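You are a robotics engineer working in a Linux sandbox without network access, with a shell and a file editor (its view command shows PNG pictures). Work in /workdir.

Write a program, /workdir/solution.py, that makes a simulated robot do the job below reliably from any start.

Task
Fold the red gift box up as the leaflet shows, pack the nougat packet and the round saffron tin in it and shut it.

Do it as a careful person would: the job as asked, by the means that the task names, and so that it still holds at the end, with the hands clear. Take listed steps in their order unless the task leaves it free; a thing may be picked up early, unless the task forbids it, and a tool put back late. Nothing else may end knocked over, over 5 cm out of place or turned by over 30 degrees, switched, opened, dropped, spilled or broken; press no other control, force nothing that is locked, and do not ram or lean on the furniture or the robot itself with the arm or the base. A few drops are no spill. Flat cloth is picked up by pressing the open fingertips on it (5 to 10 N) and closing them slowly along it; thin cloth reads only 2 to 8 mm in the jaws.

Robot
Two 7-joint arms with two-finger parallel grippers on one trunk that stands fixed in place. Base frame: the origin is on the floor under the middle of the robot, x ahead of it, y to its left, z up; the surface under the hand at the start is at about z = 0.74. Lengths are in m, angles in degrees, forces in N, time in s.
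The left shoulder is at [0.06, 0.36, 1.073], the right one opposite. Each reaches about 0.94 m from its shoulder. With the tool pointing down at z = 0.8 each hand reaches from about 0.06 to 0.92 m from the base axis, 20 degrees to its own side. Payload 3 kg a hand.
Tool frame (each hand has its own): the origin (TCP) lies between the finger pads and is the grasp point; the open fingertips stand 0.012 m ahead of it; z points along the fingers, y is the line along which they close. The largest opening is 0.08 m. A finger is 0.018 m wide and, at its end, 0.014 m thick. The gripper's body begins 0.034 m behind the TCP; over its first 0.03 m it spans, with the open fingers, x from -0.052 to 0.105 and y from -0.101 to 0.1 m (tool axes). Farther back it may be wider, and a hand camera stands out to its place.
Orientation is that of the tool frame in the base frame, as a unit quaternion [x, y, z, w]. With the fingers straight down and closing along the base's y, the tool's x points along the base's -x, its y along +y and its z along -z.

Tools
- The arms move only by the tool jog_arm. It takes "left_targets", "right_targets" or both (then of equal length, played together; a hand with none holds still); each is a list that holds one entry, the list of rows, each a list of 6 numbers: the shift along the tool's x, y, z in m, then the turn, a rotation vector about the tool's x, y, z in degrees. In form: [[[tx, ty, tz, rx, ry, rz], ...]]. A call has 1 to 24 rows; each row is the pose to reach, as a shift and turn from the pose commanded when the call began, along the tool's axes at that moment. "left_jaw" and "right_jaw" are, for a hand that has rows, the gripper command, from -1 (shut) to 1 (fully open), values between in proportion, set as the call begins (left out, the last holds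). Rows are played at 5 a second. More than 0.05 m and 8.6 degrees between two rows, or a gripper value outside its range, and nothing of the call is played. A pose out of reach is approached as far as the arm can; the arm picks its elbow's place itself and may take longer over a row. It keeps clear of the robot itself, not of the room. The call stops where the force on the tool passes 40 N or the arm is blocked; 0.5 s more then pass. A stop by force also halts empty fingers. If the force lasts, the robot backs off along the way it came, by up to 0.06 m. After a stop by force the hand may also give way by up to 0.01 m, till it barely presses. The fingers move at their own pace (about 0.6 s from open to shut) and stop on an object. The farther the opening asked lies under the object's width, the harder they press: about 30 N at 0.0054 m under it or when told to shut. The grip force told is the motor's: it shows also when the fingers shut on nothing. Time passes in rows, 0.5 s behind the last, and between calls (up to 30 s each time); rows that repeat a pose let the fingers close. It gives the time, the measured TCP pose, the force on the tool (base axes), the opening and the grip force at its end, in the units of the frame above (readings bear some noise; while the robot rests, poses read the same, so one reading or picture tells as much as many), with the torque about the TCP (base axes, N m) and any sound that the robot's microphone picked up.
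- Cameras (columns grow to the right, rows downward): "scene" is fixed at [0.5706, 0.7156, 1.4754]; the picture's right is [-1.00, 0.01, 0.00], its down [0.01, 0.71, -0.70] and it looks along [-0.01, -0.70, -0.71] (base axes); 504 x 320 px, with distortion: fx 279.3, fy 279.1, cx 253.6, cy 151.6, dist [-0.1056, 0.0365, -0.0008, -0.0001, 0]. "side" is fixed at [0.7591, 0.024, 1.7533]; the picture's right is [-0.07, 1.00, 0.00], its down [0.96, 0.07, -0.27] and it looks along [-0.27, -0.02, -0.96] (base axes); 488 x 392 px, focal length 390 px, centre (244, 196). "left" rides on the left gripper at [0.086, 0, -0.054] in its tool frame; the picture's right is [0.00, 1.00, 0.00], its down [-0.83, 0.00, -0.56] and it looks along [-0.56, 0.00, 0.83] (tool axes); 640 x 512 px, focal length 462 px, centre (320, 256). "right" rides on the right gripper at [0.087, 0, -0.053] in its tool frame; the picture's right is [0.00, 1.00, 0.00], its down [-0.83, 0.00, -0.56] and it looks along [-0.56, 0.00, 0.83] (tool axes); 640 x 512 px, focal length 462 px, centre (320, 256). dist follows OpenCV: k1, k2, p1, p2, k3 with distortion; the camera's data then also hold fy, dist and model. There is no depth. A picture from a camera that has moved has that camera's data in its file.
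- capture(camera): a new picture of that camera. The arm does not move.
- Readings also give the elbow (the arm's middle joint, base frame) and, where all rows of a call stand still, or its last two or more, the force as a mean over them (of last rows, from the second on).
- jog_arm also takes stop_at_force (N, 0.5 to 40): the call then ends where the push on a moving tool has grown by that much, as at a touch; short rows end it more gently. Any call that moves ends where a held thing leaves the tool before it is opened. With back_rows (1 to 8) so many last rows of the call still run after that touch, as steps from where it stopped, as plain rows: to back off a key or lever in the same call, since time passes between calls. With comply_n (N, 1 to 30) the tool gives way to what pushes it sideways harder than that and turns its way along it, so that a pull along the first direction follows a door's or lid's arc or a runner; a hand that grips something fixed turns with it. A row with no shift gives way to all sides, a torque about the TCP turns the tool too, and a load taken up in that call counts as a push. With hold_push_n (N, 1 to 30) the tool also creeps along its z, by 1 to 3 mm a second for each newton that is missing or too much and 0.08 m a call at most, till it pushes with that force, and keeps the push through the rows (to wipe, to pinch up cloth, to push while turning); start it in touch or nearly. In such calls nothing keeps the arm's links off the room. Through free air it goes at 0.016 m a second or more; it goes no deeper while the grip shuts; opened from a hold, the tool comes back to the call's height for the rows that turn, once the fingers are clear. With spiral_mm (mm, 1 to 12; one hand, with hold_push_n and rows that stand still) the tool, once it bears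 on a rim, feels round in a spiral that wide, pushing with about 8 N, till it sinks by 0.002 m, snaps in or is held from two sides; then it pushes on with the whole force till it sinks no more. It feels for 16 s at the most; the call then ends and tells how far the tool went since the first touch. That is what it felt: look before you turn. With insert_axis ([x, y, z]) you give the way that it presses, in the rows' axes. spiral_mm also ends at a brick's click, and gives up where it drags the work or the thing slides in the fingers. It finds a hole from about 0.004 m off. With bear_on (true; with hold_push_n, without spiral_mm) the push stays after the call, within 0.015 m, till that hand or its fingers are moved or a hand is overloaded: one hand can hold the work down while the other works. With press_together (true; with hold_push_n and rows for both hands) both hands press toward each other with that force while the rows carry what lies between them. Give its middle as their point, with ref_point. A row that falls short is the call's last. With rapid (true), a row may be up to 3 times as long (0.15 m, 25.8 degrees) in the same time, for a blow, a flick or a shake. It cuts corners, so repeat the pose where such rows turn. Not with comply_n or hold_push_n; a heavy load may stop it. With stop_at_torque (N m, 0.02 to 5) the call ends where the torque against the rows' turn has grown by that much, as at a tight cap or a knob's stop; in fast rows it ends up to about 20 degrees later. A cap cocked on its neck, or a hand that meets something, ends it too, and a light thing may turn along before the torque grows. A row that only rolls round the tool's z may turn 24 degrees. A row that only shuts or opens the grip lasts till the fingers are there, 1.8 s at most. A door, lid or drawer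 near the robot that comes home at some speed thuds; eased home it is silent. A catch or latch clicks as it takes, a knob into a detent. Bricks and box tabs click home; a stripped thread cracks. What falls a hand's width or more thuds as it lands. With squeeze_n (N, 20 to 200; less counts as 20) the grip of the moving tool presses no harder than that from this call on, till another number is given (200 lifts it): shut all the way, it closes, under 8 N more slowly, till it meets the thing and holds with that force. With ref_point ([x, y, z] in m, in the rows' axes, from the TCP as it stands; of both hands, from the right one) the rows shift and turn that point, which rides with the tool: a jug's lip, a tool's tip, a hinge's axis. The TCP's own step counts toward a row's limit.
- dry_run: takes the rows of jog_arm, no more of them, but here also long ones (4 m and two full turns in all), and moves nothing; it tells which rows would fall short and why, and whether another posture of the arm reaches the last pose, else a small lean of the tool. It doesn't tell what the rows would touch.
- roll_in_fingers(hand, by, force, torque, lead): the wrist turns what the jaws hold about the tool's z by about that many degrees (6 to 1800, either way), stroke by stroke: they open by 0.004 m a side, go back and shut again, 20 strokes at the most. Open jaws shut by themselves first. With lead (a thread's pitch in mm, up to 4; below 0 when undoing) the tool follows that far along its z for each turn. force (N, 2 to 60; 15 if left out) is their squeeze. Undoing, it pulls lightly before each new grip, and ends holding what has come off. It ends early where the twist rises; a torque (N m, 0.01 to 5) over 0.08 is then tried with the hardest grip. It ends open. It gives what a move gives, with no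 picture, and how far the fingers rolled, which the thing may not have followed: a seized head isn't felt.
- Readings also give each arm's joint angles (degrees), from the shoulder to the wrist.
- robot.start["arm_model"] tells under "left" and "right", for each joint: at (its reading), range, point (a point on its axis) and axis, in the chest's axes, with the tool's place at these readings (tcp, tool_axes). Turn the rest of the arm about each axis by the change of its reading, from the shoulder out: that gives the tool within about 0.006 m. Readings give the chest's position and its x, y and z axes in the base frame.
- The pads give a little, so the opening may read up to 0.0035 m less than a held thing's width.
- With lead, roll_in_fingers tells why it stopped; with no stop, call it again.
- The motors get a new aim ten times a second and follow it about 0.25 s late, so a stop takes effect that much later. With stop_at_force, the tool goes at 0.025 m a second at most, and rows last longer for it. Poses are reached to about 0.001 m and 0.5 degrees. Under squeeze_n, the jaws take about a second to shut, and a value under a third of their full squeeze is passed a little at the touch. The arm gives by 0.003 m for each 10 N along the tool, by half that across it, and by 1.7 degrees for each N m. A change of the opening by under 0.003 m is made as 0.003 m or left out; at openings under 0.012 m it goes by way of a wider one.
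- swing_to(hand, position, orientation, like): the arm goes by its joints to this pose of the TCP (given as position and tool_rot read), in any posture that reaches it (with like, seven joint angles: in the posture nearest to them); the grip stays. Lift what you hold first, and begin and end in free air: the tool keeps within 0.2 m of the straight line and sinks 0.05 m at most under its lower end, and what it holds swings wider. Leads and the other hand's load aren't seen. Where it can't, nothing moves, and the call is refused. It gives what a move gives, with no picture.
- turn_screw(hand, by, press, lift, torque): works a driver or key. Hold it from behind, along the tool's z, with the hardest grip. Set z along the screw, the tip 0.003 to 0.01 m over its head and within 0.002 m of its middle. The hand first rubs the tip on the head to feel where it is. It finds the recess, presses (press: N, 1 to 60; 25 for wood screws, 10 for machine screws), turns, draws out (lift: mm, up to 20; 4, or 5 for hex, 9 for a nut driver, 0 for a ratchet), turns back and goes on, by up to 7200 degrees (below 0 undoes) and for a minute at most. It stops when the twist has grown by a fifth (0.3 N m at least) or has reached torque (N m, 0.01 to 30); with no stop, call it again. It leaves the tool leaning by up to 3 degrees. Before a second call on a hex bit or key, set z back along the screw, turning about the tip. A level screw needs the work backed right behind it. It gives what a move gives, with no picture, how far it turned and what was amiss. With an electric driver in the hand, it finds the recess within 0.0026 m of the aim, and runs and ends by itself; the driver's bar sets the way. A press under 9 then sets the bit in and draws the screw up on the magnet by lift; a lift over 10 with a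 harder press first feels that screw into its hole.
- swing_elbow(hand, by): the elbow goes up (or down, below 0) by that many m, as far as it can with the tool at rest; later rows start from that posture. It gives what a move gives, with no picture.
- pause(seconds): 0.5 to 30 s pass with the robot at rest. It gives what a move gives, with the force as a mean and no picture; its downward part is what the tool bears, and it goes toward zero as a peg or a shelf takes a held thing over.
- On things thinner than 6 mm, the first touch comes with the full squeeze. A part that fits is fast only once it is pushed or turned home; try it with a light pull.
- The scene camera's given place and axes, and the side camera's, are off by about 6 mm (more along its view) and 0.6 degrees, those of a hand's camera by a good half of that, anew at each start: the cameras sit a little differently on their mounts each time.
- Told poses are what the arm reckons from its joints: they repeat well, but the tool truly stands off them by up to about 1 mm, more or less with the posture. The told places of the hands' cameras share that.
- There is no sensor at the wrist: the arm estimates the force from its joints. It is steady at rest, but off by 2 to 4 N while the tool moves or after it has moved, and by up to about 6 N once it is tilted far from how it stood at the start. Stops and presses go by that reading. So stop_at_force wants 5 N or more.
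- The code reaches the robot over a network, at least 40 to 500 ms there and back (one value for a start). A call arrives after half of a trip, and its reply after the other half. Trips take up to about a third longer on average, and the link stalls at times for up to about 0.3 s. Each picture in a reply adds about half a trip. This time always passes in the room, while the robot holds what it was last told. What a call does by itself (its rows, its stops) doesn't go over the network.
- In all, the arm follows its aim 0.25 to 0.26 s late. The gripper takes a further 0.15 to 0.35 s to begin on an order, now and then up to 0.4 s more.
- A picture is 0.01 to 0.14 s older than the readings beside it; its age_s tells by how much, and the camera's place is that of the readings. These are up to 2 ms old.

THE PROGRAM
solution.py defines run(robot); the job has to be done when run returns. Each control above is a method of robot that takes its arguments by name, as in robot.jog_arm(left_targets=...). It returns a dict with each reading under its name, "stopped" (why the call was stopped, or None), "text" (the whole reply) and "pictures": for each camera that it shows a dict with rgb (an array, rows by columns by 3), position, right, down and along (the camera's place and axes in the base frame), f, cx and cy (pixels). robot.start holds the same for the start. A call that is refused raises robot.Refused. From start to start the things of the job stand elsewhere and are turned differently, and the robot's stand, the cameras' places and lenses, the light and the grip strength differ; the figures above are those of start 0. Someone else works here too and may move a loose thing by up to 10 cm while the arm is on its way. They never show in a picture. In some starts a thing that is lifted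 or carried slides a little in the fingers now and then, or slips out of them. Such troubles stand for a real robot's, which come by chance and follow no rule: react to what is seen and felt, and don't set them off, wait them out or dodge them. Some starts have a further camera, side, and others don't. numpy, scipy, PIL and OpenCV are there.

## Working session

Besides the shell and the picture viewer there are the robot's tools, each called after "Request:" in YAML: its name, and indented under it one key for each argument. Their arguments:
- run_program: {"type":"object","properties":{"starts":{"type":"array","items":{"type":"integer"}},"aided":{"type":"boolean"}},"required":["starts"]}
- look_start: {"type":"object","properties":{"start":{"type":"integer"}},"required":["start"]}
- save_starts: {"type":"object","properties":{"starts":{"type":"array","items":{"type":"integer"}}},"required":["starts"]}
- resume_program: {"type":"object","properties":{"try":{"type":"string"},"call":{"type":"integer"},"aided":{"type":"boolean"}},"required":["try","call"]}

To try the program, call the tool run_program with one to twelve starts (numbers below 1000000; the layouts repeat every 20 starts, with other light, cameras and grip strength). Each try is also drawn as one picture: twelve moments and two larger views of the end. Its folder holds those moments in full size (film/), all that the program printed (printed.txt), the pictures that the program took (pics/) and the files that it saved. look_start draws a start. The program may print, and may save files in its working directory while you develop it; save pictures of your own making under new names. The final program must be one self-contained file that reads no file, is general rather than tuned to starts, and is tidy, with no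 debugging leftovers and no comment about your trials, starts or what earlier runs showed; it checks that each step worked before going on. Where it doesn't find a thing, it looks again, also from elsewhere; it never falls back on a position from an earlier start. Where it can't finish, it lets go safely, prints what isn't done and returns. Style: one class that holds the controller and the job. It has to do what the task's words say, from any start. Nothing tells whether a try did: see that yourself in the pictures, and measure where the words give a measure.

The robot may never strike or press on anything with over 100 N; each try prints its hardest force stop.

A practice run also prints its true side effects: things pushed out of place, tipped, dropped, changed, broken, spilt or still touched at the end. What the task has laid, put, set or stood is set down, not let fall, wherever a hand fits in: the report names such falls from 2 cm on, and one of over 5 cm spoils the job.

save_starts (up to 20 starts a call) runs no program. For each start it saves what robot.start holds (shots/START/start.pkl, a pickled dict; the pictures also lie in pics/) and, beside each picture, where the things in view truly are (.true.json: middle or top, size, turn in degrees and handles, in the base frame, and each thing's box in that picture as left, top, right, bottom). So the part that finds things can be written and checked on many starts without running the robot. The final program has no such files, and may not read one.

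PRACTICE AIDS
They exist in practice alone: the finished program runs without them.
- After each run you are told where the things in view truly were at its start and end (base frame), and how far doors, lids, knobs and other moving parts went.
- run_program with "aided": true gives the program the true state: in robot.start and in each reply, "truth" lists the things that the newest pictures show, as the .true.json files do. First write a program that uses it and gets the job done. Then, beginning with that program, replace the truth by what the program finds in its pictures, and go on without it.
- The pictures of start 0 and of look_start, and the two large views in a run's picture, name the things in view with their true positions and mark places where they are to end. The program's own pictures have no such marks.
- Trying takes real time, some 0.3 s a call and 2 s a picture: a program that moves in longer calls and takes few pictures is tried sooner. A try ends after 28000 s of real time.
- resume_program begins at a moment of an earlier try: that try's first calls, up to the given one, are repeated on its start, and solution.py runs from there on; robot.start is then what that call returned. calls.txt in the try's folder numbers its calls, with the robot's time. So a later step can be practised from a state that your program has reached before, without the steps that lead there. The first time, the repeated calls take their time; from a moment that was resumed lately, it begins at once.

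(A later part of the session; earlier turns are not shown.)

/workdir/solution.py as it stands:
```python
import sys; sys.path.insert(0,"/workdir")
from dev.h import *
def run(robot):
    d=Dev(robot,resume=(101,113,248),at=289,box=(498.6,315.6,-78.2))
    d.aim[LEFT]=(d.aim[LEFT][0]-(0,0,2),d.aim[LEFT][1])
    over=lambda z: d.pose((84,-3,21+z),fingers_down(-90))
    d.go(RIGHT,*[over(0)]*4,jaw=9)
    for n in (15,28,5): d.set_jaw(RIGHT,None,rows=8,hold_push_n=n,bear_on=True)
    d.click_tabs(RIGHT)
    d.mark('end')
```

```bash
cd /workdir; sed -n 850,1284p job.py
```

```text
        def hooking(angle, out=0, gap=0, rise=0):
            c, s = cos_sin(angle)
            radius, off = np.interp(angle, (0, 30, 90, 110), (45, 42, 42, 38)) + out, 1 + gap
            rotation = mirrored(hand, -min(angle, 90), np.interp(angle, (10, 30, 70), (38, 28, 12)))
            return self.pose((hand * (83.5 + radius * c + off * s), 59.5 - radius * s + off * c,
                              np.interp(angle, (10, 30), (32, 28)) + rise), rotation,
                             (-9 * np.clip((angle - 90) / 20, 0, 1), -hand * 25, TIP))

        self.set_elbow(hand)
        self.go(hand, self.pose((hand * 190, -50, 95), mirrored(hand, 0, 15)), hooking(0, 45, 26, 40),
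                hooking(0, 35, 26), hooking(0, 0, 26), hooking(0, 0, 12), jaw=50)
        self.go(hand, *[hooking(angle) for angle in (*range(0, 151, 15), 160)], step=10)
        self.wait(5)
        self.go(hand, *[hooking(angle) for angle in (140, 120, 110, *range(100, 69, -5))],
                hooking(70, 3, 5, 72), step=12)

    def ear_stands(self, hand, end):
        """Whether an ear's pale cut edge runs along the side of the base, from its front or back end."""
        self.go(hand, self.pose((hand * 150, -70, 110), fingers_down(-90)), jaw=0)
        across = grid(hand * np.arange(66, 94, 0.5), end * np.arange(32, 47, 2), 55)
        card, mat = self.shows(self.refit()[hand], across)
        return (1 - card - mat).max(axis=0).mean() > 0.6

    def fold_ears(self, hand):
        """One hand folds both ears of its side while the other presses on its panel."""
        for fold, end in ((self.fold_front_ear, -1), (self.fold_back_ear, 1)):
            self.insist(hand, partial(fold, hand), partial(self.ear_stands, hand, end),
                        "an ear does not stay folded in")
        self.stop_pressing(-hand)
        self.set_elbow(hand)
        self.hold_panel(hand)

    def straighten_walls(self):
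        """Pushes the front and the back wall upright again, as the ears have levered them out."""
        def tips(y, z, face=1):
            return self.pose((-40, y, z), fingers_down(-90), (-HALF_FINGER * face, 0, TIP))

        self.set_elbow(LEFT)
        self.go(LEFT, self.pose((-150, -70, 110), fingers_down(-90)), jaw=0)
        self.refit()
        self.go(LEFT, tips(-105, 100), tips(-105, 38))
        self.go(LEFT, tips(-91, 38), tips(-59, 38), step=6)
        self.go(LEFT, tips(-72, 38), step=1.5)
        self.go(LEFT, tips(-90, 100), tips(-70, 260), tips(185, 260, -1), tips(185, 180, -1))
        self.go(LEFT, tips(130, 185, -1), tips(100, 195, -1), tips(30, 195, -1), step=12)
        self.go(LEFT, tips(90, 195, -1), step=5)
        self.go(LEFT, tips(100, 260, -1), self.pose((-230, -20, 260), fingers_down(-90)),
                self.pose((-230, -20, 130), fingers_down(-90)))

    # ---- Side walls ----

    def click_tabs(self, hand):
        """Presses on a doubled side wall with the palm till it clicks, or gives way under the palm.

        The jaws draw the tabs over their slots while little load is on them, and let the inner
        half slide down once it bears the whole push.
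        """
        before, top = self.clicks, self.measured(hand)[0][2]
        for push in (28, 28, 30, 30, 32, 32):
            for jaw, newtons in ((4, 0), (None, push), (None, push), (8, 0), (None, push), (None, 5)):
                if self.clicks > before or self.measured(hand)[0][2] < top - 9:
                    return
                with suppress(Stopped):
                    load = dict(hold_push_n=newtons, bear_on=True) if newtons else {}
                    self.set_jaw(hand, jaw, rows=8, jolts=0, **load)

    def fold_side_wall(self, hand):
        """Raises a side panel, rolls its inner half over the ears and clicks its tabs home."""
        rotation = fingers_down(-90)

        def finger(x, z, jaw=0, y=-3):
            return self.pose((hand * x, y, z), rotation, (0, hand * (THICK + jaw / 2), TIP))

        def curling(outer, inner, jaw):
            x, z = ((86, 1) + 61.5 * np.array(cos_sin(outer)) + 5 * np.array(cos_sin(outer + inner / 2))
                    + 38 * np.array(cos_sin(outer + inner)) + cos_sin(outer + inner - 90))
            return finger(x, z, jaw)

        def astride(x, z):
            return self.pose((hand * x, -3, z), rotation)

        self.go(hand, finger(220, 130, y=-20), jaw=0)
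        self.refit(PANEL_EDGES[PANEL_EDGES[:, 0] * hand > 0])
        self.go(hand, finger(220, 60, y=-20))
        if hand == LEFT:
            self.set_elbow(hand)
        self.lift_edge(hand, rotation, (hand * 150, -20), (hand, 0), 62, top=80)
        for jaw, angles in ((0, ((5, 78), (20, 70), (30, 66), (40, 62))), (14, ((50, 60),)),
                            (28, ((62, 58),)), (42, ((75, 60),)), (52, ((88, 68), (90, 80), (90, 90)))):
            self.go(hand, *[curling(outer, inner, jaw) for outer, inner in angles], jaw=jaw, step=12)
        for angle in (10, 35, 55, 70, 82):
            c, s = cos_sin(angle)
            jaw = 7.5 + 44 * c
            self.go(hand, *[astride(88 - jaw / 2, max(65 - 46 * s, 21))] * 2, jaw=jaw, step=8,
                    squeeze_n=20)
        self.go(hand, *[astride(84.5, 21)] * 4, jaw=7.5)
        self.click_tabs(hand)
        self.go(hand, *[astride(84, 21)] * 4, astride(84, 125), jaw=24)
        self.swing(hand, self.pose((hand * 170, -40, 140), rotation))

    def lock_side_wall(self, hand):
        before = self.clicks
        self.insist(hand, partial(self.fold_side_wall, hand), lambda: self.clicks > before,
                    "the tabs of a side wall do not click in")

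    def fold_left_wall(self):
        self.stop_pressing(RIGHT)
        self.refit()
        self.pinch_front(RIGHT)
        self.lock_side_wall(LEFT)

    def fold_right_wall(self):
        self.pinch_front(LEFT)
        self.release_front(RIGHT)
        self.slide_by_front(FOR_RIGHT_WALL)
        self.set_elbow(LEFT)
        self.lock_side_wall(RIGHT)
        self.slide_by_front(FOR_PACKING)
        self.release_front(LEFT)

    # ---- Packing ----

    def find_gift(self, gift):
        """Looks down on the table beside the box, from one place after another."""
        best, place = 0.05, None
        for x, y in ((470, -190), (600, -170), (520, -360), (370, -200), (500, -20)):
            self.go(RIGHT, (np.array([x, y, 330.0]), fingers_down(180, -20)), jaw=68)
            contrast, seen = self.spot(*self.look(RIGHT), gift, (x - 20, y), 250, (BOARD / 2,))
            if contrast > best:
                best, place = contrast, seen
            if best > 0.1:
                break
        if place is None:
            raise Trouble(f"the {gift.name} is not to be seen")
        return place

    def sight_gift(self, gift, near, floors):
        """Place of a gift under the right hand, with the view that shows it."""
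        view, = self.look(RIGHT)
        contrast, place = self.spot(view, gift, near, 40, floors)
        if contrast < gift.contrast:
            raise Trouble(f"the {gift.name} is no longer where it was")
        return place, view

    def take_gift(self, gift):
        def over(z):
            return self.pose((gift.off_middle, 0, floor + 9 + z), fingers_down(0, 5), frame=place)

        place, floor = self.find_gift(gift), BOARD
        self.go(RIGHT, over(150), over(90))
        place, view = self.sight_gift(gift, place, np.arange(0, 13, 1.5))
        beside = to_base(place, grid(range(-20, 21, 5), (-36, 36), BOARD / 2))
        floor = BOARD * (1 - self.sample(view, view["mat"], beside).mean())
        self.go(RIGHT, over(60), over(32))
        place, _ = self.sight_gift(gift, place, floor + np.arange(-3, 4, 1.5))
        self.go(RIGHT, over(28))
        self.go(RIGHT, over(0), stop_at_force=8)
        self.set_jaw(RIGHT, 0, rows=6, squeeze_n=20)
        self.go(RIGHT, over(35), step=20, carrying=True)
        if not self.holds(gift):
            raise Slipped(f"the {gift.name} is not between the fingers")

    def holds(self, gift):
        return abs(self.opening(RIGHT) - gift.width) < 5

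    def put_gift(self, gift):
        x, y = np.subtract(gift.slot, (0, gift.off_middle))

        def tips(x, y, z):
            return self.pose((x, y, z), about_y(gift.roll) @ fingers_down(-90, 5))

        self.go(RIGHT, tips(245, -25, 65), tips(170, -25, 95), tips(x, y - 10, 95), tips(x, y, 80),
                tips(x, y, gift.tips_z + 22), step=25, carrying=True)
        with suppress(Stopped):
            self.go(RIGHT, tips(x, y, gift.tips_z), stop_at_force=8, carrying=True)
        self.set_jaw(RIGHT, self.opening(RIGHT) + 4.5, rows=4)
        self.go(RIGHT, tips(x, y, 75), step=20)

    def locate_box(self):
        """Finds the folded box by its foot, looking again from higher up where that is needed."""
        known = self.box
        for corner in ((105, -85, 135), (140, -100, 260)):
            self.go(RIGHT, self.pose(corner, fingers_down(-45), frame=known))
            views = self.look(RIGHT)
            match, self.box = self.search(views, FOOT, FOOT[:3], known[2] + np.arange(-45, 46, 3))
            if match > 0.5 and self.fit_box(views, FOOT_EDGES, 0.5) > 25:
                return
        raise Trouble("the box is not to be seen")

    def return_box(self):
        """Slides the box back to its place for packing if it has been pushed away from there."""
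        off = np.subtract(self.box, FOR_PACKING)
        if np.hypot(*off[:2]) > 20 or abs(off[2]) > 8:
            self.go(RIGHT, self.pose((200, -60, 200), fingers_down(-90)))
            self.rise(LEFT, 270)
            self.go(LEFT, self.at_front_wall(LEFT, -70, 270, 170))
            self.pinch_front(LEFT)
            self.slide_by_front(FOR_PACKING)
            self.release_front(LEFT)

    def packed(self, gift):
        """Whether the right hand, looking in over the front wall, sees a gift on the box's floor."""
        self.go(RIGHT, self.pose((0, -25, 130), fingers_down(-90, -5)))
        contrast, place = self.spot(*self.look(RIGHT), gift, self.box, 80, np.arange(CARD, 25, 2))
        x, y, _ = to_frame(self.box, at_height(place[:2], 0))
        return contrast > gift.contrast and abs(x) < 62 and abs(y) < 36

    def set_down(self, gift):
        """Lowers a gift that the right hand holds onto whatever is under it, and leaves it there."""
        if self.holds(gift):
            with suppress(Stopped):
                self.go(RIGHT, self.shifted(RIGHT, (0, 0, 18 - self.aim[RIGHT][0][2])), stop_at_force=8)
            self.set_jaw(RIGHT, gift.width + 5, rows=4)
        self.rise(RIGHT, 190)

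    def make_room(self):
        """Sets the tin aside if it lies where a finger has to go down beside the packet."""
        nougat, tin = self.find_gift(NOUGAT), self.find_gift(TIN)
        along, across, _ = to_frame(nougat, at_height(tin[:2], 0))
        if abs(along - NOUGAT.off_middle) < 42 and abs(across) < 82:
            self.take_gift(TIN._replace(yaws=(nougat[2] % 180 + 90,)))
            position, rotation = self.aim[RIGHT]
            aside = to_base(nougat, (along, np.copysign(92, across), position[2]))
            self.go(RIGHT, (aside, rotation), step=20, carrying=True)
            self.set_down(TIN)

    def pack(self, gift):
        for _ in range(6):
            try:
                if gift is NOUGAT:
                    self.make_room()
                self.take_gift(gift)
                self.put_gift(gift)
            except Trouble as trouble:
                print(f"Looking again: {trouble}")
                self.set_down(gift)
            self.locate_box()
            self.return_box()
            if self.packed(gift):
                return
        raise Trouble(f"the {gift.name} does not get into the box")

    # ---- The lid ----

    def fold_wing(self, hand):
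        """The rear finger sweeps a wing forward, then both fingers crease it against the lid."""
        rotation = mirrored(hand, 0, 55)

        def sweeping(angle, radius, gap=0):
            c, s = cos_sin(angle)
            off = 1 + gap
            return self.pose((hand * (78 + radius * c + off * s), 55 - radius * s + off * c, 121), rotation,
                             (-9, hand * (24 + np.interp(angle, (70, 110), (THICK, 0))), TIP))

        def tips(x, y, z=121):
            return self.pose((hand * x, y, z), rotation, (-9, 0, TIP))

        self.go(hand, self.pose((hand * 230, -20, 150), rotation), jaw=48)
        self.set_elbow(hand)
        self.go(hand, self.pose((hand * 220, 105, 130), rotation), sweeping(0, 75, 14), sweeping(0, 36, 14))
        self.go(hand, *[sweeping(angle, np.interp(angle, (0, 65, 135), (36, 42, 34)))
                        for angle in range(0, 136, 15)], step=10)
        for jaw in (32, 22, 10):
            self.go(hand, *[tips(54, 56.5 - jaw / 2)] * 2, jaw=jaw, squeeze_n=20)
        self.wait(5)
        self.go(hand, tips(54, 51.5), tips(54, 50), tips(60, 46), tips(100, 46, 131), jaw=40, step=8)
        self.go(hand, self.pose((hand * 170, 20, 170), rotation))

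    def wing_folded(self, hand):
        self.go(hand, self.pose((hand * 150, -40, 240), mirrored(hand, 0, 10)))
        return self.bare(hand, grid(hand * np.arange(102, 123, 4), 54, range(115, 141, 5)))

    def fold_wings(self):
        def fold(hand):
            self.insist(hand, partial(self.fold_wing, hand), partial(self.wing_folded, hand),
                        "a wing of the lid does not stay folded")

        try:
            self.pinch_front(RIGHT)
        except Trouble as trouble:
            print(f"Looking again: {trouble}")
            self.rise(RIGHT, 190)
            self.locate_box()
            self.return_box()
            self.pinch_front(RIGHT)
        fold(LEFT)
        self.hold_rim(LEFT)
        self.release_front(RIGHT)
        fold(RIGHT)

    @staticmethod
    def on_tuck(lid, tuck, distance):
        """Point of the tuck flap, for the lid's angle from upright and the flap's angle to the lid."""
        (c1, s1), (c2, s2) = cos_sin(lid), cos_sin(lid + tuck)
        return np.array([10, 56.5 - 110 * s1 - distance * s2, 63 + 110 * c1 + distance * c2])

    def fold_tuck(self):
        """Bends the tuck flap forward between the fingers, then creases it with the palm."""
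        def gripping(lid, tuck, distance=35):
            return self.pose(self.on_tuck(lid, tuck, distance), about_x(lid + tuck) @ fingers_down(0),
                             (0, 0, 0))

        def palming(lid, tuck, shift=(0, 0, 0)):
            return self.pose(self.on_tuck(lid, tuck, 54) + shift,
                             about_x(max(0, lid + tuck - 90)) @ fingers_down(0), (0, 40, -34))

        self.go(RIGHT, self.pose((170, 20, 270), fingers_down(0, 25)), gripping(0, 0, 85), gripping(0, 0),
                jaw=60)
        self.set_jaw(RIGHT, 20, rows=2)
        self.set_jaw(RIGHT, 0, rows=4, squeeze_n=20)
        if not self.holds_card(RIGHT):
            raise Trouble("the tuck flap is not between the fingers")
        self.go(RIGHT, *[gripping(-tuck / 4, tuck) for tuck in (10, 20, 30, 40, *[50] * 10)])
        self.go(RIGHT, *[gripping(-12.5, 50)] * 3, palming(-3, 25, (0, -22, 15)), jaw=80)
        self.go(RIGHT, palming(-5, 35), palming(-8, 50), palming(-14, 70), palming(-18, 90),
                palming(-20, 108), palming(-20, 125), step=10)
        self.wait(5)
        self.go(RIGHT, palming(-15, 105), palming(-8, 80), palming(-8, 80, (0, 0, 65)), step=15)

    def tuck_folded(self):
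        """Whether the right hand sees the tuck flap reach forward from the top of the lid."""
        self.go(RIGHT, self.pose((10, 70, 235), fingers_down(0)), jaw=56)
        flap = np.array([self.on_tuck(-10, 71, distance) for distance in range(22, 41, 3)])
        card, _ = self.shows(*self.look(RIGHT), flap + grid(range(-72, -63, 2), 0, 0))
        return card.mean() > 0.5

    def close_lid(self):
        """Wedges lid and tuck flap between the fingers and leads the flap in behind the front wall."""
        def rear_tip(point, jaw, roll=0):
            return self.pose(point, about_x(roll) @ fingers_down(0), (0, -jaw / 2, TIP))

        def astride(lid):
            roll = max(lid - 31, 0)
            behind, before = np.tan(np.radians([lid - roll, 62 - lid + roll]))
            depth = 28 / (behind + before)
            off = about_x(roll) @ (0, 1 + depth * behind, -depth)
            return rear_tip(self.on_tuck(lid, 0, 0) + off, 30, roll)

        def on_lid(lid, jaw, roll=0):
            return rear_tip(self.on_tuck(lid, 0, -27) + (0, 0, 1), jaw, roll)

        self.go(RIGHT, rear_tip((10, 95, 225), 46, -12), jaw=46)
        self.go(RIGHT, rear_tip((10, 95, 162), 46, -12), step=8)
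        self.go(RIGHT, *[rear_tip((10, 77, 162), 30, -12)] * 3, jaw=30, squeeze_n=20)
        self.go(RIGHT, *[astride(lid) for lid in (0, 7)], step=6)
        self.stop_pressing(LEFT)
        self.go(RIGHT, *[astride(lid) for lid in (15, 23, 31, 40, 49, 58, 66)], step=8)
        self.go(RIGHT, on_lid(68, 30, 24), on_lid(71, 30, 14), step=4, turn=5)
        self.go(RIGHT, *[on_lid(73, 46, 6)] * 2, on_lid(76, 46), jaw=46)
        self.go(RIGHT, *[on_lid(lid, 46) for lid in (80, 84, 87, 89)], step=2)
        self.go(RIGHT, self.shifted(RIGHT, (0, 0, 60)), step=8)

    def press_lid_home(self):
        def over(z):
            return self.pose((10, -36, 64 + z), fingers_down(0))

        self.go(RIGHT, over(70), over(10), jaw=0, step=15)
        self.press(RIGHT, over, 13)
        self.wait(4)
        self.go(RIGHT, over(10), over(65), step=20)

    def is_shut(self):
        """Whether no card stands up over the box's top or out before its front wall."""
        self.rise(RIGHT, 200)
        self.locate_box()
        self.go(RIGHT, self.pose((120, -75, 180), fingers_down(0, 15)), jaw=80)
        view, = self.look(RIGHT)
        above = grid(-78, range(-50, -9, 5), range(74, 85, 5))
        before = grid(range(-50, 51, 10), range(-71, -64, 3), (15, 25))
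        return all(self.shows(view, points)[0].mean() < 0.15 for points in (above, before))

    def shut_box(self):
        self.insist(RIGHT, self.fold_tuck, self.tuck_folded, "the tuck flap does not stay folded")
        self.close_lid()
        self.insist(RIGHT, self.press_lid_home, self.is_shut, "the lid does not stay shut")

    # ---- The job ----

    def begin_box(self):
        """Fetches the blank and folds its front wall, starting anew if the blank has shifted."""
        for _ in range(3):
            self.fetch_blank()
            upright = {hand: (self.aim[hand], self.reading[NAME[hand] + "_joint angles"]) for hand in NAME}
            try:
                self.pin_blank()
                self.fold_front_wall()
                return
            except Trouble as trouble:
                print(f"Looking again: {trouble}")
            self.go(RIGHT, self.shifted(RIGHT, (0, -40, 20)), self.shifted(RIGHT, (0, -50, 120)))
            self.rise(LEFT, 200)
            for hand in (RIGHT, LEFT):
                self.swing(hand, *upright[hand])
        raise Trouble("the front wall does not come up")

    def fold_back_wall(self):
        self.raise_back_wall()
        self.crease_back_wall()

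    def fold_all_ears(self):
        self.turn_for_ears()
        self.fold_ears(LEFT)
        self.fold_ears(RIGHT)
        self.straighten_walls()

    def clear_hands(self):
        """Lets go of whatever card the hands hold and lifts them off the box."""
        for hand in NAME:
            with suppress(Trouble, self.robot.Refused):
                self.set_jaw(hand, self.opening(hand) + 30, rows=4)
                self.rise(hand, 250)

    def work(self):
        steps = (("fold up the front wall", self.begin_box),
                 ("fold up the back wall", self.fold_back_wall),
                 ("fold in the ears", self.fold_all_ears),
                 ("fold and lock the left wall", self.fold_left_wall),
                 ("fold and lock the right wall", self.fold_right_wall),
                 ("pack the nougat packet", partial(self.pack, NOUGAT)),
                 ("pack the saffron tin", partial(self.pack, TIN)),
                 ("fold the wings of the lid", self.fold_wings),
                 ("shut the lid", self.shut_box))
        for number, (_, step) in enumerate(steps):
            try:
                step()
            except (Trouble, self.robot.Refused) as trouble:
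                print(f"Stopped: {trouble}. Not done: {'; '.join(what for what, _ in steps[number:])}.")
                break
        else:
            print("The box is folded, packed and shut.")
        self.clear_hands()


def run(robot):
    GiftBoxJob(robot).work()
```

```bash
cd /workdir; cp job.py solution.py; cp -r src src_105; python -c "import ast;ast.parse(open('solution.py').read())"
```

```text
(no output)
```

Request:
run_program:
  starts: [213,218,200,201,202,203,204,205,206,207]

```text
start 213: the program ran to its end; ended at 877 s after 487 calls; force stops 2, the hardest at 40 N; side effects: none; picture: runs/105_start213/film.png
truly, at the start (base frame, m): red gift box middle [0.472, 0.203, 0.741], turned -7.0 degrees; nougat packet middle [0.494, -0.176, 0.759], turned 118.0 degrees; red gift box inside top [0.473, 0.207, 0.742], turned -7.0 degrees; round saffron tin middle [0.577, -0.124, 0.758], turned 130.0 degrees; red gift box back wall middle [0.483, 0.29, 0.741], turned to -0.0 degrees (shut 90.0, open 0.0); gift board middle [0.532, -0.152, 0.744], turned 122.0 degrees; red gift box lid middle [0.494, 0.375, 0.741], turned to 0.0 degrees (shut 90.0, open 0.0); red gift box left back ear middle [0.376, 0.302, 0.741], turned to 0.0 degrees (shut 90.0, open 0.0); red gift box left lid wing middle [0.394, 0.389, 0.741], turned to 0.0 degrees (shut 90.0, open 0.0); red gift box right back ear middle [0.59, 0.274, 0.741], turned to 0.0 degrees (shut 90.0, open 0.0); red gift box right lid wing middle [0.594, 0.363, 0.741], turned to 0.0 degrees (shut 90.0, open 0.0); red gift box tuck flap middle [0.505, 0.457, 0.741], turned to -0.0 degrees (shut 90.0, open 0.0); red gift box left outer wall middle [0.356, 0.219, 0.741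], turned to -0.0 degrees (shut 90.0, open 0.0); red gift box left wall top middle [0.323, 0.223, 0.741], turned to 0.0 degrees (shut 90.0, open 0.0); red gift box right outer wall middle [0.588, 0.188, 0.741], turned to -0.0 degrees (shut 90.0, open 0.0); red gift box front wall middle [0.461, 0.118, 0.741], turned to 0.0 degrees (shut 90.0, open 0.0)
truly, at the end (base frame, m): red gift box middle [0.488, 0.216, 0.741], turned -92.0 degrees; nougat packet middle [0.492, 0.245, 0.752], turned 179.0 degrees; red gift box inside top [0.492, 0.216, 0.742], turned -92.0 degrees; round saffron tin middle [0.483, 0.186, 0.751], turned 128.0 degrees; red gift box left wall top middle [0.491, 0.3, 0.803], turned to 91.3 degrees (shut 90.0, open 0.0); red gift box right wall top middle [0.485, 0.133, 0.803], turned to 88.9 degrees (shut 90.0, open 0.0); red gift box left lid wing middle [0.491, 0.293, 0.778], turned to 93.3 degrees (shut 90.0, open 0.0); red gift box left front ear middle [0.459, 0.301, 0.771], turned to 89.5 degrees (shut 90.0, open 0.0); red gift box left outer wall middle [0.491, 0.302, 0.772], turned to 89.6 degrees (shut 90.0, open 0.0); red gift box lid middle [0.488, 0.216, 0.801], turned to 91.5 degrees (shut 90.0, open 0.0); red gift box left inner wall middle [0.491, 0.297, 0.772], turned to 88.1 degrees (shut 90.0, open 0.0); red gift box right front ear middle [0.453, 0.134, 0.771], turned to 89.5 degrees (shut 90.0, open 0.0); red gift box right lid wing middle [0.485, 0.139, 0.778], turned to 89.1 degrees (shut 90.0, open 0.0); red gift box left back ear middle [0.522, 0.299, 0.77], turned to 89.5 degrees (shut 90.0, open 0.0); red gift box right outer wall middle [0.484, 0.131, 0.772], turned to 89.6 degrees (shut 90.0, open 0.0); red gift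 box right inner wall middle [0.485, 0.136, 0.773], turned to 90.4 degrees (shut 90.0, open 0.0)
truly, parts that move: red gift box back wall turns from 90 (shut) to 0 (open) degrees: -0 at the start, -0 to 150.5 on the way, 90.7 at the end; red gift box lid turns from 90 (shut) to 0 (open) degrees: 0 at the start, -20.3 to 91.5 on the way, 91.5 at the end; red gift box left back ear turns from 90 (shut) to 0 (open) degrees: 0 at the start, -24.1 to 155.3 on the way, 89.5 at the end; red gift box left lid wing turns from 90 (shut) to 0 (open) degrees: 0 at the start, 0 to 159.3 on the way, 93.3 at the end; red gift box right back ear turns from 90 (shut) to 0 (open) degrees: 0 at the start, -24.1 to 156.3 on the way, 89.5 at the end; red gift box right lid wing turns from 90 (shut) to 0 (open) degrees: 0 at the start, 0 to 171.1 on the way, 89.1 at the end; red gift box tuck flap turns from 90 (shut) to 0 (open) degrees: -0 at the start, -33.6 to 123.1 on the way, 88.1 at the end; red gift box left outer wall turns from 90 (shut) to 0 (open) degrees: -0 at the start, -0.7 to 90.5 on the way, 89.6 at the end
The box is folded, packed and shut.

start 218: the program ran to its end; ended at 868 s after 459 calls; force stops 1, the hardest at 40 N; side effects: none; picture: runs/105_start218/film.png
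truly, at the start (base frame, m): red gift box middle [0.486, 0.177, 0.741], turned -86.0 degrees; nougat packet middle [0.519, -0.282, 0.759], turned -155.0 degrees; red gift box inside top [0.49, 0.177, 0.742], turned -86.0 degrees; round saffron tin middle [0.471, -0.197, 0.758], turned -143.0 degrees; gift board middle [0.496, -0.243, 0.744], turned -151.0 degrees; red gift box left outer wall middle [0.478, 0.293, 0.741], turned to -0.0 degrees (shut 90.0, open 0.0); red gift box front wall middle [0.399, 0.171, 0.741], turned to 0.0 degrees (shut 90.0, open 0.0); red gift box back wall middle [0.573, 0.183, 0.741], turned to -0.0 degrees (shut 90.0, open 0.0); red gift box left front ear middle [0.393, 0.278, 0.741], turned to -0.0 degrees (shut 90.0, open 0.0); red gift box left wall top middle [0.475, 0.326, 0.741], turned to 0.0 degrees (shut 90.0, open 0.0); red gift box left back ear middle [0.563, 0.29, 0.741], turned to 0.0 degrees (shut 90.0, open 0.0); red gift box left inner wall middle [0.473, 0.359, 0.741], turned to 0.0 degrees (shut 90.0, open 0.0); red gift box right outer wall middle [0.494, 0.06, 0.741], turned to -0.0 degrees (shut 90.0, open 0.0); red gift box right inner wall middle [0.499, -0.006, 0.741], turned to 0.0 degrees (shut 90.0, open 0.0); red gift box right front ear middle [0.408, 0.063, 0.741], turned to -0.0 degrees (shut 90.0, open 0.0); red gift box right back ear middle [0.578, 0.075, 0.741], turned to 0.0 degrees (shut 90.0, open 0.0)
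truly, at the end (base frame, m): red gift box middle [0.485, 0.215, 0.741], turned -93.0 degrees; nougat packet middle [0.491, 0.243, 0.752], turned 178.0 degrees; red gift box inside top [0.489, 0.214, 0.742], turned -93.0 degrees; round saffron tin middle [0.48, 0.187, 0.751], turned -146.0 degrees; red gift box left wall top middle [0.489, 0.298, 0.803], turned to 96.4 degrees (shut 90.0, open 0.0); red gift box right wall top middle [0.481, 0.131, 0.803], turned to 89.5 degrees (shut 90.0, open 0.0); red gift box left lid wing middle [0.489, 0.29, 0.778], turned to 94.1 degrees (shut 90.0, open 0.0); red gift box left front ear middle [0.458, 0.3, 0.771], turned to 89.5 degrees (shut 90.0, open 0.0); red gift box left outer wall middle [0.49, 0.3, 0.772], turned to 89.6 degrees (shut 90.0, open 0.0); red gift box left inner wall middle [0.489, 0.295, 0.772], turned to 82.9 degrees (shut 90.0, open 0.0); red gift box lid middle [0.485, 0.215, 0.801], turned to 91.3 degrees (shut 90.0, open 0.0); red gift box right front ear middle [0.449, 0.133, 0.771], turned to 89.5 degrees (shut 90.0, open 0.0); red gift box right lid wing middle [0.481, 0.139, 0.778], turned to 94.8 degrees (shut 90.0, open 0.0); red gift box left back ear middle [0.52, 0.296, 0.77], turned to 89.5 degrees (shut 90.0, open 0.0); red gift box right outer wall middle [0.481, 0.129, 0.772], turned to 89.6 degrees (shut 90.0, open 0.0); red gift box right inner wall middle [0.481, 0.134, 0.773], turned to 89.8 degrees (shut 90.0, open 0.0)
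truly, parts that move: red gift box left outer wall turns from 90 (shut) to 0 (open) degrees: -0 at the start, -0.7 to 90.5 on the way, 89.6 at the end; red gift box front wall turns from 90 (shut) to 0 (open) degrees: 0 at the start, 0 to 146.5 on the way, 89.4 at the end; red gift box back wall turns from 90 (shut) to 0 (open) degrees: -0 at the start, -0 to 149.6 on the way, 90.8 at the end; red gift box left front ear turns from 90 (shut) to 0 (open) degrees: -0 at the start, -20.1 to 166.2 on the way, 89.5 at the end; red gift box left wall top turns from 90 (shut) to 0 (open) degrees: 0 at the start, -0.4 to 96.9 on the way, 96.4 at the end; red gift box left back ear turns from 90 (shut) to 0 (open) degrees: 0 at the start, -21.5 to 156.9 on the way, 89.5 at the end; red gift box left inner wall turns from 90 (shut) to 0 (open) degrees: 0 at the start, 0 to 141.8 on the way, 82.9 at the end; red gift box right outer wall turns from 90 (shut) to 0 (open) degrees: -0 at the start, -2.7 to 90.5 on the way, 89.6 at the end
The box is folded, packed and shut.

start 200: the program ran to its end; ended at 838 s after 471 calls; force stops 0; side effects: none; picture: runs/105_start200/film.png
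truly, at the start (base frame, m): red gift box middle [0.552, 0.146, 0.741], turned -9.0 degrees; nougat packet middle [0.446, -0.228, 0.759], turned 36.0 degrees; red gift box inside top [0.552, 0.15, 0.742], turned -9.0 degrees; round saffron tin middle [0.508, -0.302, 0.758], turned 48.0 degrees; red gift box left back ear middle [0.458, 0.247, 0.741], turned to 0.0 degrees (shut 90.0, open 0.0); red gift box left outer wall middle [0.436, 0.164, 0.741], turned to -0.0 degrees (shut 90.0, open 0.0); red gift box left wall top middle [0.403, 0.169, 0.741], turned to 0.0 degrees (shut 90.0, open 0.0); red gift box back wall middle [0.565, 0.232, 0.741], turned to -0.0 degrees (shut 90.0, open 0.0); red gift box left inner wall middle [0.371, 0.174, 0.741], turned to 0.0 degrees (shut 90.0, open 0.0); red gift box left lid wing middle [0.479, 0.334, 0.741], turned to 0.0 degrees (shut 90.0, open 0.0); red gift box left front ear middle [0.432, 0.078, 0.741], turned to -0.0 degrees (shut 90.0, open 0.0); red gift box lid middle [0.578, 0.317, 0.741], turned to 0.0 degrees (shut 90.0, open 0.0); red gift box front wall middle [0.538, 0.061, 0.741], turned to 0.0 degrees (shut 90.0, open 0.0); red gift box right back ear middle [0.672, 0.214, 0.741], turned to 0.0 degrees (shut 90.0, open 0.0); gift board middle [0.475, -0.262, 0.744], turned 40.0 degrees; red gift box right outer wall middle [0.667, 0.128, 0.741], turned to -0.0 degrees (shut 90.0, open 0.0)
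truly, at the end (base frame, m): red gift box middle [0.485, 0.214, 0.741], turned -92.0 degrees; nougat packet middle [0.492, 0.243, 0.752], turned -2.0 degrees; red gift box inside top [0.489, 0.214, 0.742], turned -92.0 degrees; round saffron tin middle [0.483, 0.186, 0.751], turned 56.0 degrees; red gift box left wall top middle [0.488, 0.298, 0.803], turned to 96.2 degrees (shut 90.0, open 0.0); red gift box right wall top middle [0.482, 0.13, 0.803], turned to 88.7 degrees (shut 90.0, open 0.0); red gift box left lid wing middle [0.488, 0.289, 0.778], turned to 95.2 degrees (shut 90.0, open 0.0); red gift box left outer wall middle [0.488, 0.3, 0.772], turned to 89.6 degrees (shut 90.0, open 0.0); red gift box left front ear middle [0.457, 0.299, 0.771], turned to 89.5 degrees (shut 90.0, open 0.0); red gift box left inner wall middle [0.488, 0.295, 0.772], turned to 83.2 degrees (shut 90.0, open 0.0); red gift box lid middle [0.485, 0.214, 0.801], turned to 91.4 degrees (shut 90.0, open 0.0); red gift box right front ear middle [0.45, 0.132, 0.771], turned to 89.5 degrees (shut 90.0, open 0.0); red gift box right lid wing middle [0.482, 0.139, 0.778], turned to 95.6 degrees (shut 90.0, open 0.0); red gift box left back ear middle [0.519, 0.296, 0.77], turned to 89.5 degrees (shut 90.0, open 0.0); red gift box right outer wall middle [0.482, 0.128, 0.772], turned to 89.6 degrees (shut 90.0, open 0.0); red gift box right inner wall middle [0.482, 0.133, 0.773], turned to 90.7 degrees (shut 90.0, open 0.0)
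truly, parts that move: red gift box left back ear turns from 90 (shut) to 0 (open) degrees: 0 at the start, -23.7 to 155.9 on the way, 89.5 at the end; red gift box left outer wall turns from 90 (shut) to 0 (open) degrees: -0 at the start, -0.5 to 90.5 on the way, 89.6 at the end; red gift box left wall top turns from 90 (shut) to 0 (open) degrees: 0 at the start, -0.3 to 96.9 on the way, 96.2 at the end; red gift box back wall turns from 90 (shut) to 0 (open) degrees: -0 at the start, -0 to 150.4 on the way, 90.8 at the end; red gift box left inner wall turns from 90 (shut) to 0 (open) degrees: 0 at the start, 0 to 140.8 on the way, 83.2 at the end; red gift box left lid wing turns from 90 (shut) to 0 (open) degrees: 0 at the start, 0 to 161.9 on the way, 95.2 at the end; red gift box left front ear turns from 90 (shut) to 0 (open) degrees: -0 at the start, -20.7 to 161.1 on the way, 89.5 at the end; red gift box lid turns from 90 (shut) to 0 (open) degrees: 0 at the start, -25.4 to 91.5 on the way, 91.4 at the end
Looking again: stopped in row 1 (right hand): the held thing left the tool; the commanded pose is now the measured one
Looking again: the saffron tin is no longer where it was
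The box is folded, packed and shut.

start 201: the program ran to its end; ended at 858 s after 484 calls; force stops 1, the hardest at 40 N; side effects: none; picture: runs/105_start201/film.png
truly, at the start (base frame, m): red gift box middle [0.554, 0.267, 0.741], turned -104.0 degrees; nougat packet middle [0.62, -0.028, 0.759], turned 31.0 degrees; red gift box inside top [0.558, 0.266, 0.742], turned -104.0 degrees; round saffron tin middle [0.676, -0.108, 0.758], turned 43.0 degrees; red gift box left outer wall middle [0.583, 0.38, 0.741], turned to -0.0 degrees (shut 90.0, open 0.0); red gift box left front ear middle [0.498, 0.393, 0.741], turned to -0.0 degrees (shut 90.0, open 0.0); red gift box front wall middle [0.47, 0.289, 0.741], turned to 0.0 degrees (shut 90.0, open 0.0); red gift box left wall top middle [0.591, 0.413, 0.741], turned to 0.0 degrees (shut 90.0, open 0.0); red gift box left inner wall middle [0.599, 0.445, 0.741], turned to 0.0 degrees (shut 90.0, open 0.0); red gift box left back ear middle [0.663, 0.351, 0.741], turned to 0.0 degrees (shut 90.0, open 0.0); red gift box back wall middle [0.638, 0.245, 0.741], turned to -0.0 degrees (shut 90.0, open 0.0); red gift box right front ear middle [0.444, 0.184, 0.741], turned to -0.0 degrees (shut 90.0, open 0.0); red gift box right outer wall middle [0.525, 0.154, 0.741], turned to -0.0 degrees (shut 90.0, open 0.0); red gift box right back ear middle [0.61, 0.141, 0.741], turned to 0.0 degrees (shut 90.0, open 0.0); red gift box left lid wing middle [0.748, 0.321, 0.741], turned to 0.0 degrees (shut 90.0, open 0.0); red gift box right wall top middle [0.516, 0.122, 0.741], turned to 0.0 degrees (shut 90.0, open 0.0)
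truly, at the end (base frame, m): red gift box middle [0.485, 0.214, 0.741], turned -93.0 degrees; nougat packet middle [0.49, 0.243, 0.752], turned -5.0 degrees; red gift box inside top [0.489, 0.214, 0.742], turned -93.0 degrees; round saffron tin middle [0.482, 0.185, 0.751], turned 40.0 degrees; red gift box left wall top middle [0.489, 0.298, 0.803], turned to 90.4 degrees (shut 90.0, open 0.0); red gift box right wall top middle [0.481, 0.13, 0.803], turned to 88.6 degrees (shut 90.0, open 0.0); red gift box left lid wing middle [0.489, 0.29, 0.778], turned to 93.2 degrees (shut 90.0, open 0.0); red gift box left front ear middle [0.458, 0.299, 0.771], turned to 89.5 degrees (shut 90.0, open 0.0); red gift box left outer wall middle [0.489, 0.3, 0.772], turned to 89.6 degrees (shut 90.0, open 0.0); red gift box left inner wall middle [0.489, 0.295, 0.773], turned to 88.9 degrees (shut 90.0, open 0.0); red gift box lid middle [0.485, 0.214, 0.801], turned to 91.3 degrees (shut 90.0, open 0.0); red gift box right front ear middle [0.45, 0.132, 0.771], turned to 89.5 degrees (shut 90.0, open 0.0); red gift box right lid wing middle [0.482, 0.138, 0.778], turned to 94.0 degrees (shut 90.0, open 0.0); red gift box left back ear middle [0.52, 0.296, 0.77], turned to 89.5 degrees (shut 90.0, open 0.0); red gift box right outer wall middle [0.481, 0.128, 0.772], turned to 89.6 degrees (shut 90.0, open 0.0); red gift box right inner wall middle [0.481, 0.133, 0.773], turned to 90.7 degrees (shut 90.0, open 0.0)
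truly, parts that move: red gift box left outer wall turns from 90 (shut) to 0 (open) degrees: -0 at the start, -0.6 to 90.5 on the way, 89.6 at the end; red gift box left front ear turns from 90 (shut) to 0 (open) degrees: -0 at the start, -13.8 to 160.5 on the way, 89.5 at the end; red gift box front wall turns from 90 (shut) to 0 (open) degrees: 0 at the start, 0 to 144.7 on the way, 89.4 at the end; red gift box left wall top turns from 90 (shut) to 0 (open) degrees: 0 at the start, -0.4 to 91.4 on the way, 90.4 at the end; red gift box left inner wall turns from 90 (shut) to 0 (open) degrees: 0 at the start, 0 to 140 on the way, 88.9 at the end; red gift box left back ear turns from 90 (shut) to 0 (open) degrees: 0 at the start, -21.8 to 155.5 on the way, 89.5 at the end; red gift box back wall turns from 90 (shut) to 0 (open) degrees: -0 at the start, -0.1 to 149.8 on the way, 90.9 at the end; red gift box right front ear turns from 90 (shut) to 0 (open) degrees: -0 at the start, -13.8 to 160.3 on the way, 89.5 at the end
The box is folded, packed and shut.

start 202: the program ran to its end; ended at 1166 s after 707 calls; force stops 6, the hardest at 40 N; side effects: none; picture: runs/105_start202/film.png
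truly, at the start (base frame, m): red gift box middle [0.48, 0.201, 0.741], turned 26.0 degrees; nougat packet middle [0.524, -0.049, 0.759], turned -94.0 degrees; red gift box inside top [0.478, 0.204, 0.742], turned 26.0 degrees; round saffron tin middle [0.427, -0.049, 0.758], turned -82.0 degrees; gift board middle [0.479, -0.049, 0.744], turned -90.0 degrees; red gift box right back ear middle [0.54, 0.325, 0.741], turned to 0.0 degrees (shut 90.0, open 0.0); red gift box right outer wall middle [0.585, 0.251, 0.741], turned to -0.0 degrees (shut 90.0, open 0.0); red gift box right wall top middle [0.615, 0.266, 0.741], turned to 0.0 degrees (shut 90.0, open 0.0); red gift box left front ear middle [0.419, 0.077, 0.741], turned to -0.0 degrees (shut 90.0, open 0.0); red gift box right inner wall middle [0.645, 0.28, 0.741], turned to 0.0 degrees (shut 90.0, open 0.0); red gift box right lid wing middle [0.495, 0.401, 0.741], turned to 0.0 degrees (shut 90.0, open 0.0); red gift box back wall middle [0.442, 0.279, 0.741], turned to -0.0 degrees (shut 90.0, open 0.0); red gift box front wall middle [0.517, 0.123, 0.741], turned to 0.0 degrees (shut 90.0, open 0.0); red gift box right front ear middle [0.614, 0.171, 0.741], turned to -0.0 degrees (shut 90.0, open 0.0); red gift box lid middle [0.405, 0.357, 0.741], turned to 0.0 degrees (shut 90.0, open 0.0); red gift box left outer wall middle [0.374, 0.15, 0.741], turned to -0.0 degrees (shut 90.0, open 0.0)
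truly, at the end (base frame, m): red gift box middle [0.483, 0.213, 0.741], turned -93.0 degrees; nougat packet middle [0.491, 0.243, 0.752], turned 177.0 degrees; red gift box inside top [0.487, 0.212, 0.742], turned -93.0 degrees; round saffron tin middle [0.481, 0.185, 0.751], turned -85.0 degrees; red gift box left wall top middle [0.488, 0.296, 0.803], turned to 96.2 degrees (shut 90.0, open 0.0); red gift box right wall top middle [0.479, 0.129, 0.803], turned to 90.7 degrees (shut 90.0, open 0.0); red gift box left lid wing middle [0.488, 0.289, 0.778], turned to 93.4 degrees (shut 90.0, open 0.0); red gift box left front ear middle [0.457, 0.298, 0.771], turned to 89.5 degrees (shut 90.0, open 0.0); red gift box left outer wall middle [0.488, 0.298, 0.772], turned to 89.6 degrees (shut 90.0, open 0.0); red gift box left inner wall middle [0.488, 0.293, 0.772], turned to 83.1 degrees (shut 90.0, open 0.0); red gift box lid middle [0.484, 0.213, 0.801], turned to 91.3 degrees (shut 90.0, open 0.0); red gift box right front ear middle [0.447, 0.131, 0.771], turned to 89.5 degrees (shut 90.0, open 0.0); red gift box right lid wing middle [0.479, 0.136, 0.778], turned to 93.1 degrees (shut 90.0, open 0.0); red gift box left back ear middle [0.519, 0.294, 0.77], turned to 89.5 degrees (shut 90.0, open 0.0); red gift box right outer wall middle [0.479, 0.127, 0.772], turned to 89.6 degrees (shut 90.0, open 0.0); red gift box right inner wall middle [0.479, 0.132, 0.772], turned to 88.7 degrees (shut 90.0, open 0.0)
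truly, parts that move: red gift box right back ear turns from 90 (shut) to 0 (open) degrees: 0 at the start, -23.8 to 155.5 on the way, 89.5 at the end; red gift box right outer wall turns from 90 (shut) to 0 (open) degrees: -0 at the start, -5.9 to 90.5 on the way, 89.6 at the end; red gift box right wall top turns from 90 (shut) to 0 (open) degrees: 0 at the start, -0.4 to 91.8 on the way, 90.7 at the end; red gift box left front ear turns from 90 (shut) to 0 (open) degrees: -0 at the start, -11.7 to 164.4 on the way, 89.5 at the end; red gift box right inner wall turns from 90 (shut) to 0 (open) degrees: 0 at the start, 0 to 141 on the way, 88.7 at the end; red gift box right lid wing turns from 90 (shut) to 0 (open) degrees: 0 at the start, 0 to 158.7 on the way, 93.1 at the end; red gift box back wall turns from 90 (shut) to 0 (open) degrees: -0 at the start, -0 to 150.4 on the way, 90.8 at the end; red gift box front wall turns from 90 (shut) to 0 (open) degrees: 0 at the start, 0 to 143.7 on the way, 89.4 at the end
The box is folded, packed and shut.

start 203: the program ran to its end; ended at 828 s after 455 calls; force stops 0; side effects: none; picture: runs/105_start203/film.png
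truly, at the start (base frame, m): red gift box middle [0.462, 0.219, 0.741], turned -78.0 degrees; nougat packet middle [0.469, -0.075, 0.76], turned -51.0 degrees; red gift box inside top [0.466, 0.22, 0.742], turned -78.0 degrees; round saffron tin middle [0.398, -0.141, 0.759], turned -39.0 degrees; red gift box left back ear middle [0.523, 0.342, 0.741], turned to -0.0 degrees (shut 90.0, open 0.0); red gift box left outer wall middle [0.438, 0.333, 0.741], turned to 0.0 degrees (shut 90.0, open 0.0); red gift box back wall middle [0.547, 0.237, 0.741], turned to -0.1 degrees (shut 90.0, open 0.0); red gift box left wall top middle [0.431, 0.366, 0.741], turned to -0.0 degrees (shut 90.0, open 0.0); red gift box left inner wall middle [0.424, 0.398, 0.741], turned to -0.0 degrees (shut 90.0, open 0.0); red gift box left front ear middle [0.356, 0.307, 0.741], turned to 0.0 degrees (shut 90.0, open 0.0); red gift box front wall middle [0.378, 0.201, 0.741], turned to 0.0 degrees (shut 90.0, open 0.0); red gift box left lid wing middle [0.611, 0.354, 0.741], turned to -0.0 degrees (shut 90.0, open 0.0); red gift box lid middle [0.631, 0.255, 0.741], turned to 0.1 degrees (shut 90.0, open 0.0); gift board middle [0.436, -0.106, 0.746], turned -47.0 degrees; red gift box right back ear middle [0.568, 0.131, 0.741], turned to -0.0 degrees (shut 90.0, open 0.0); red gift box right outer wall middle [0.487, 0.104, 0.741], turned to 0.1 degrees (shut 90.0, open 0.0)
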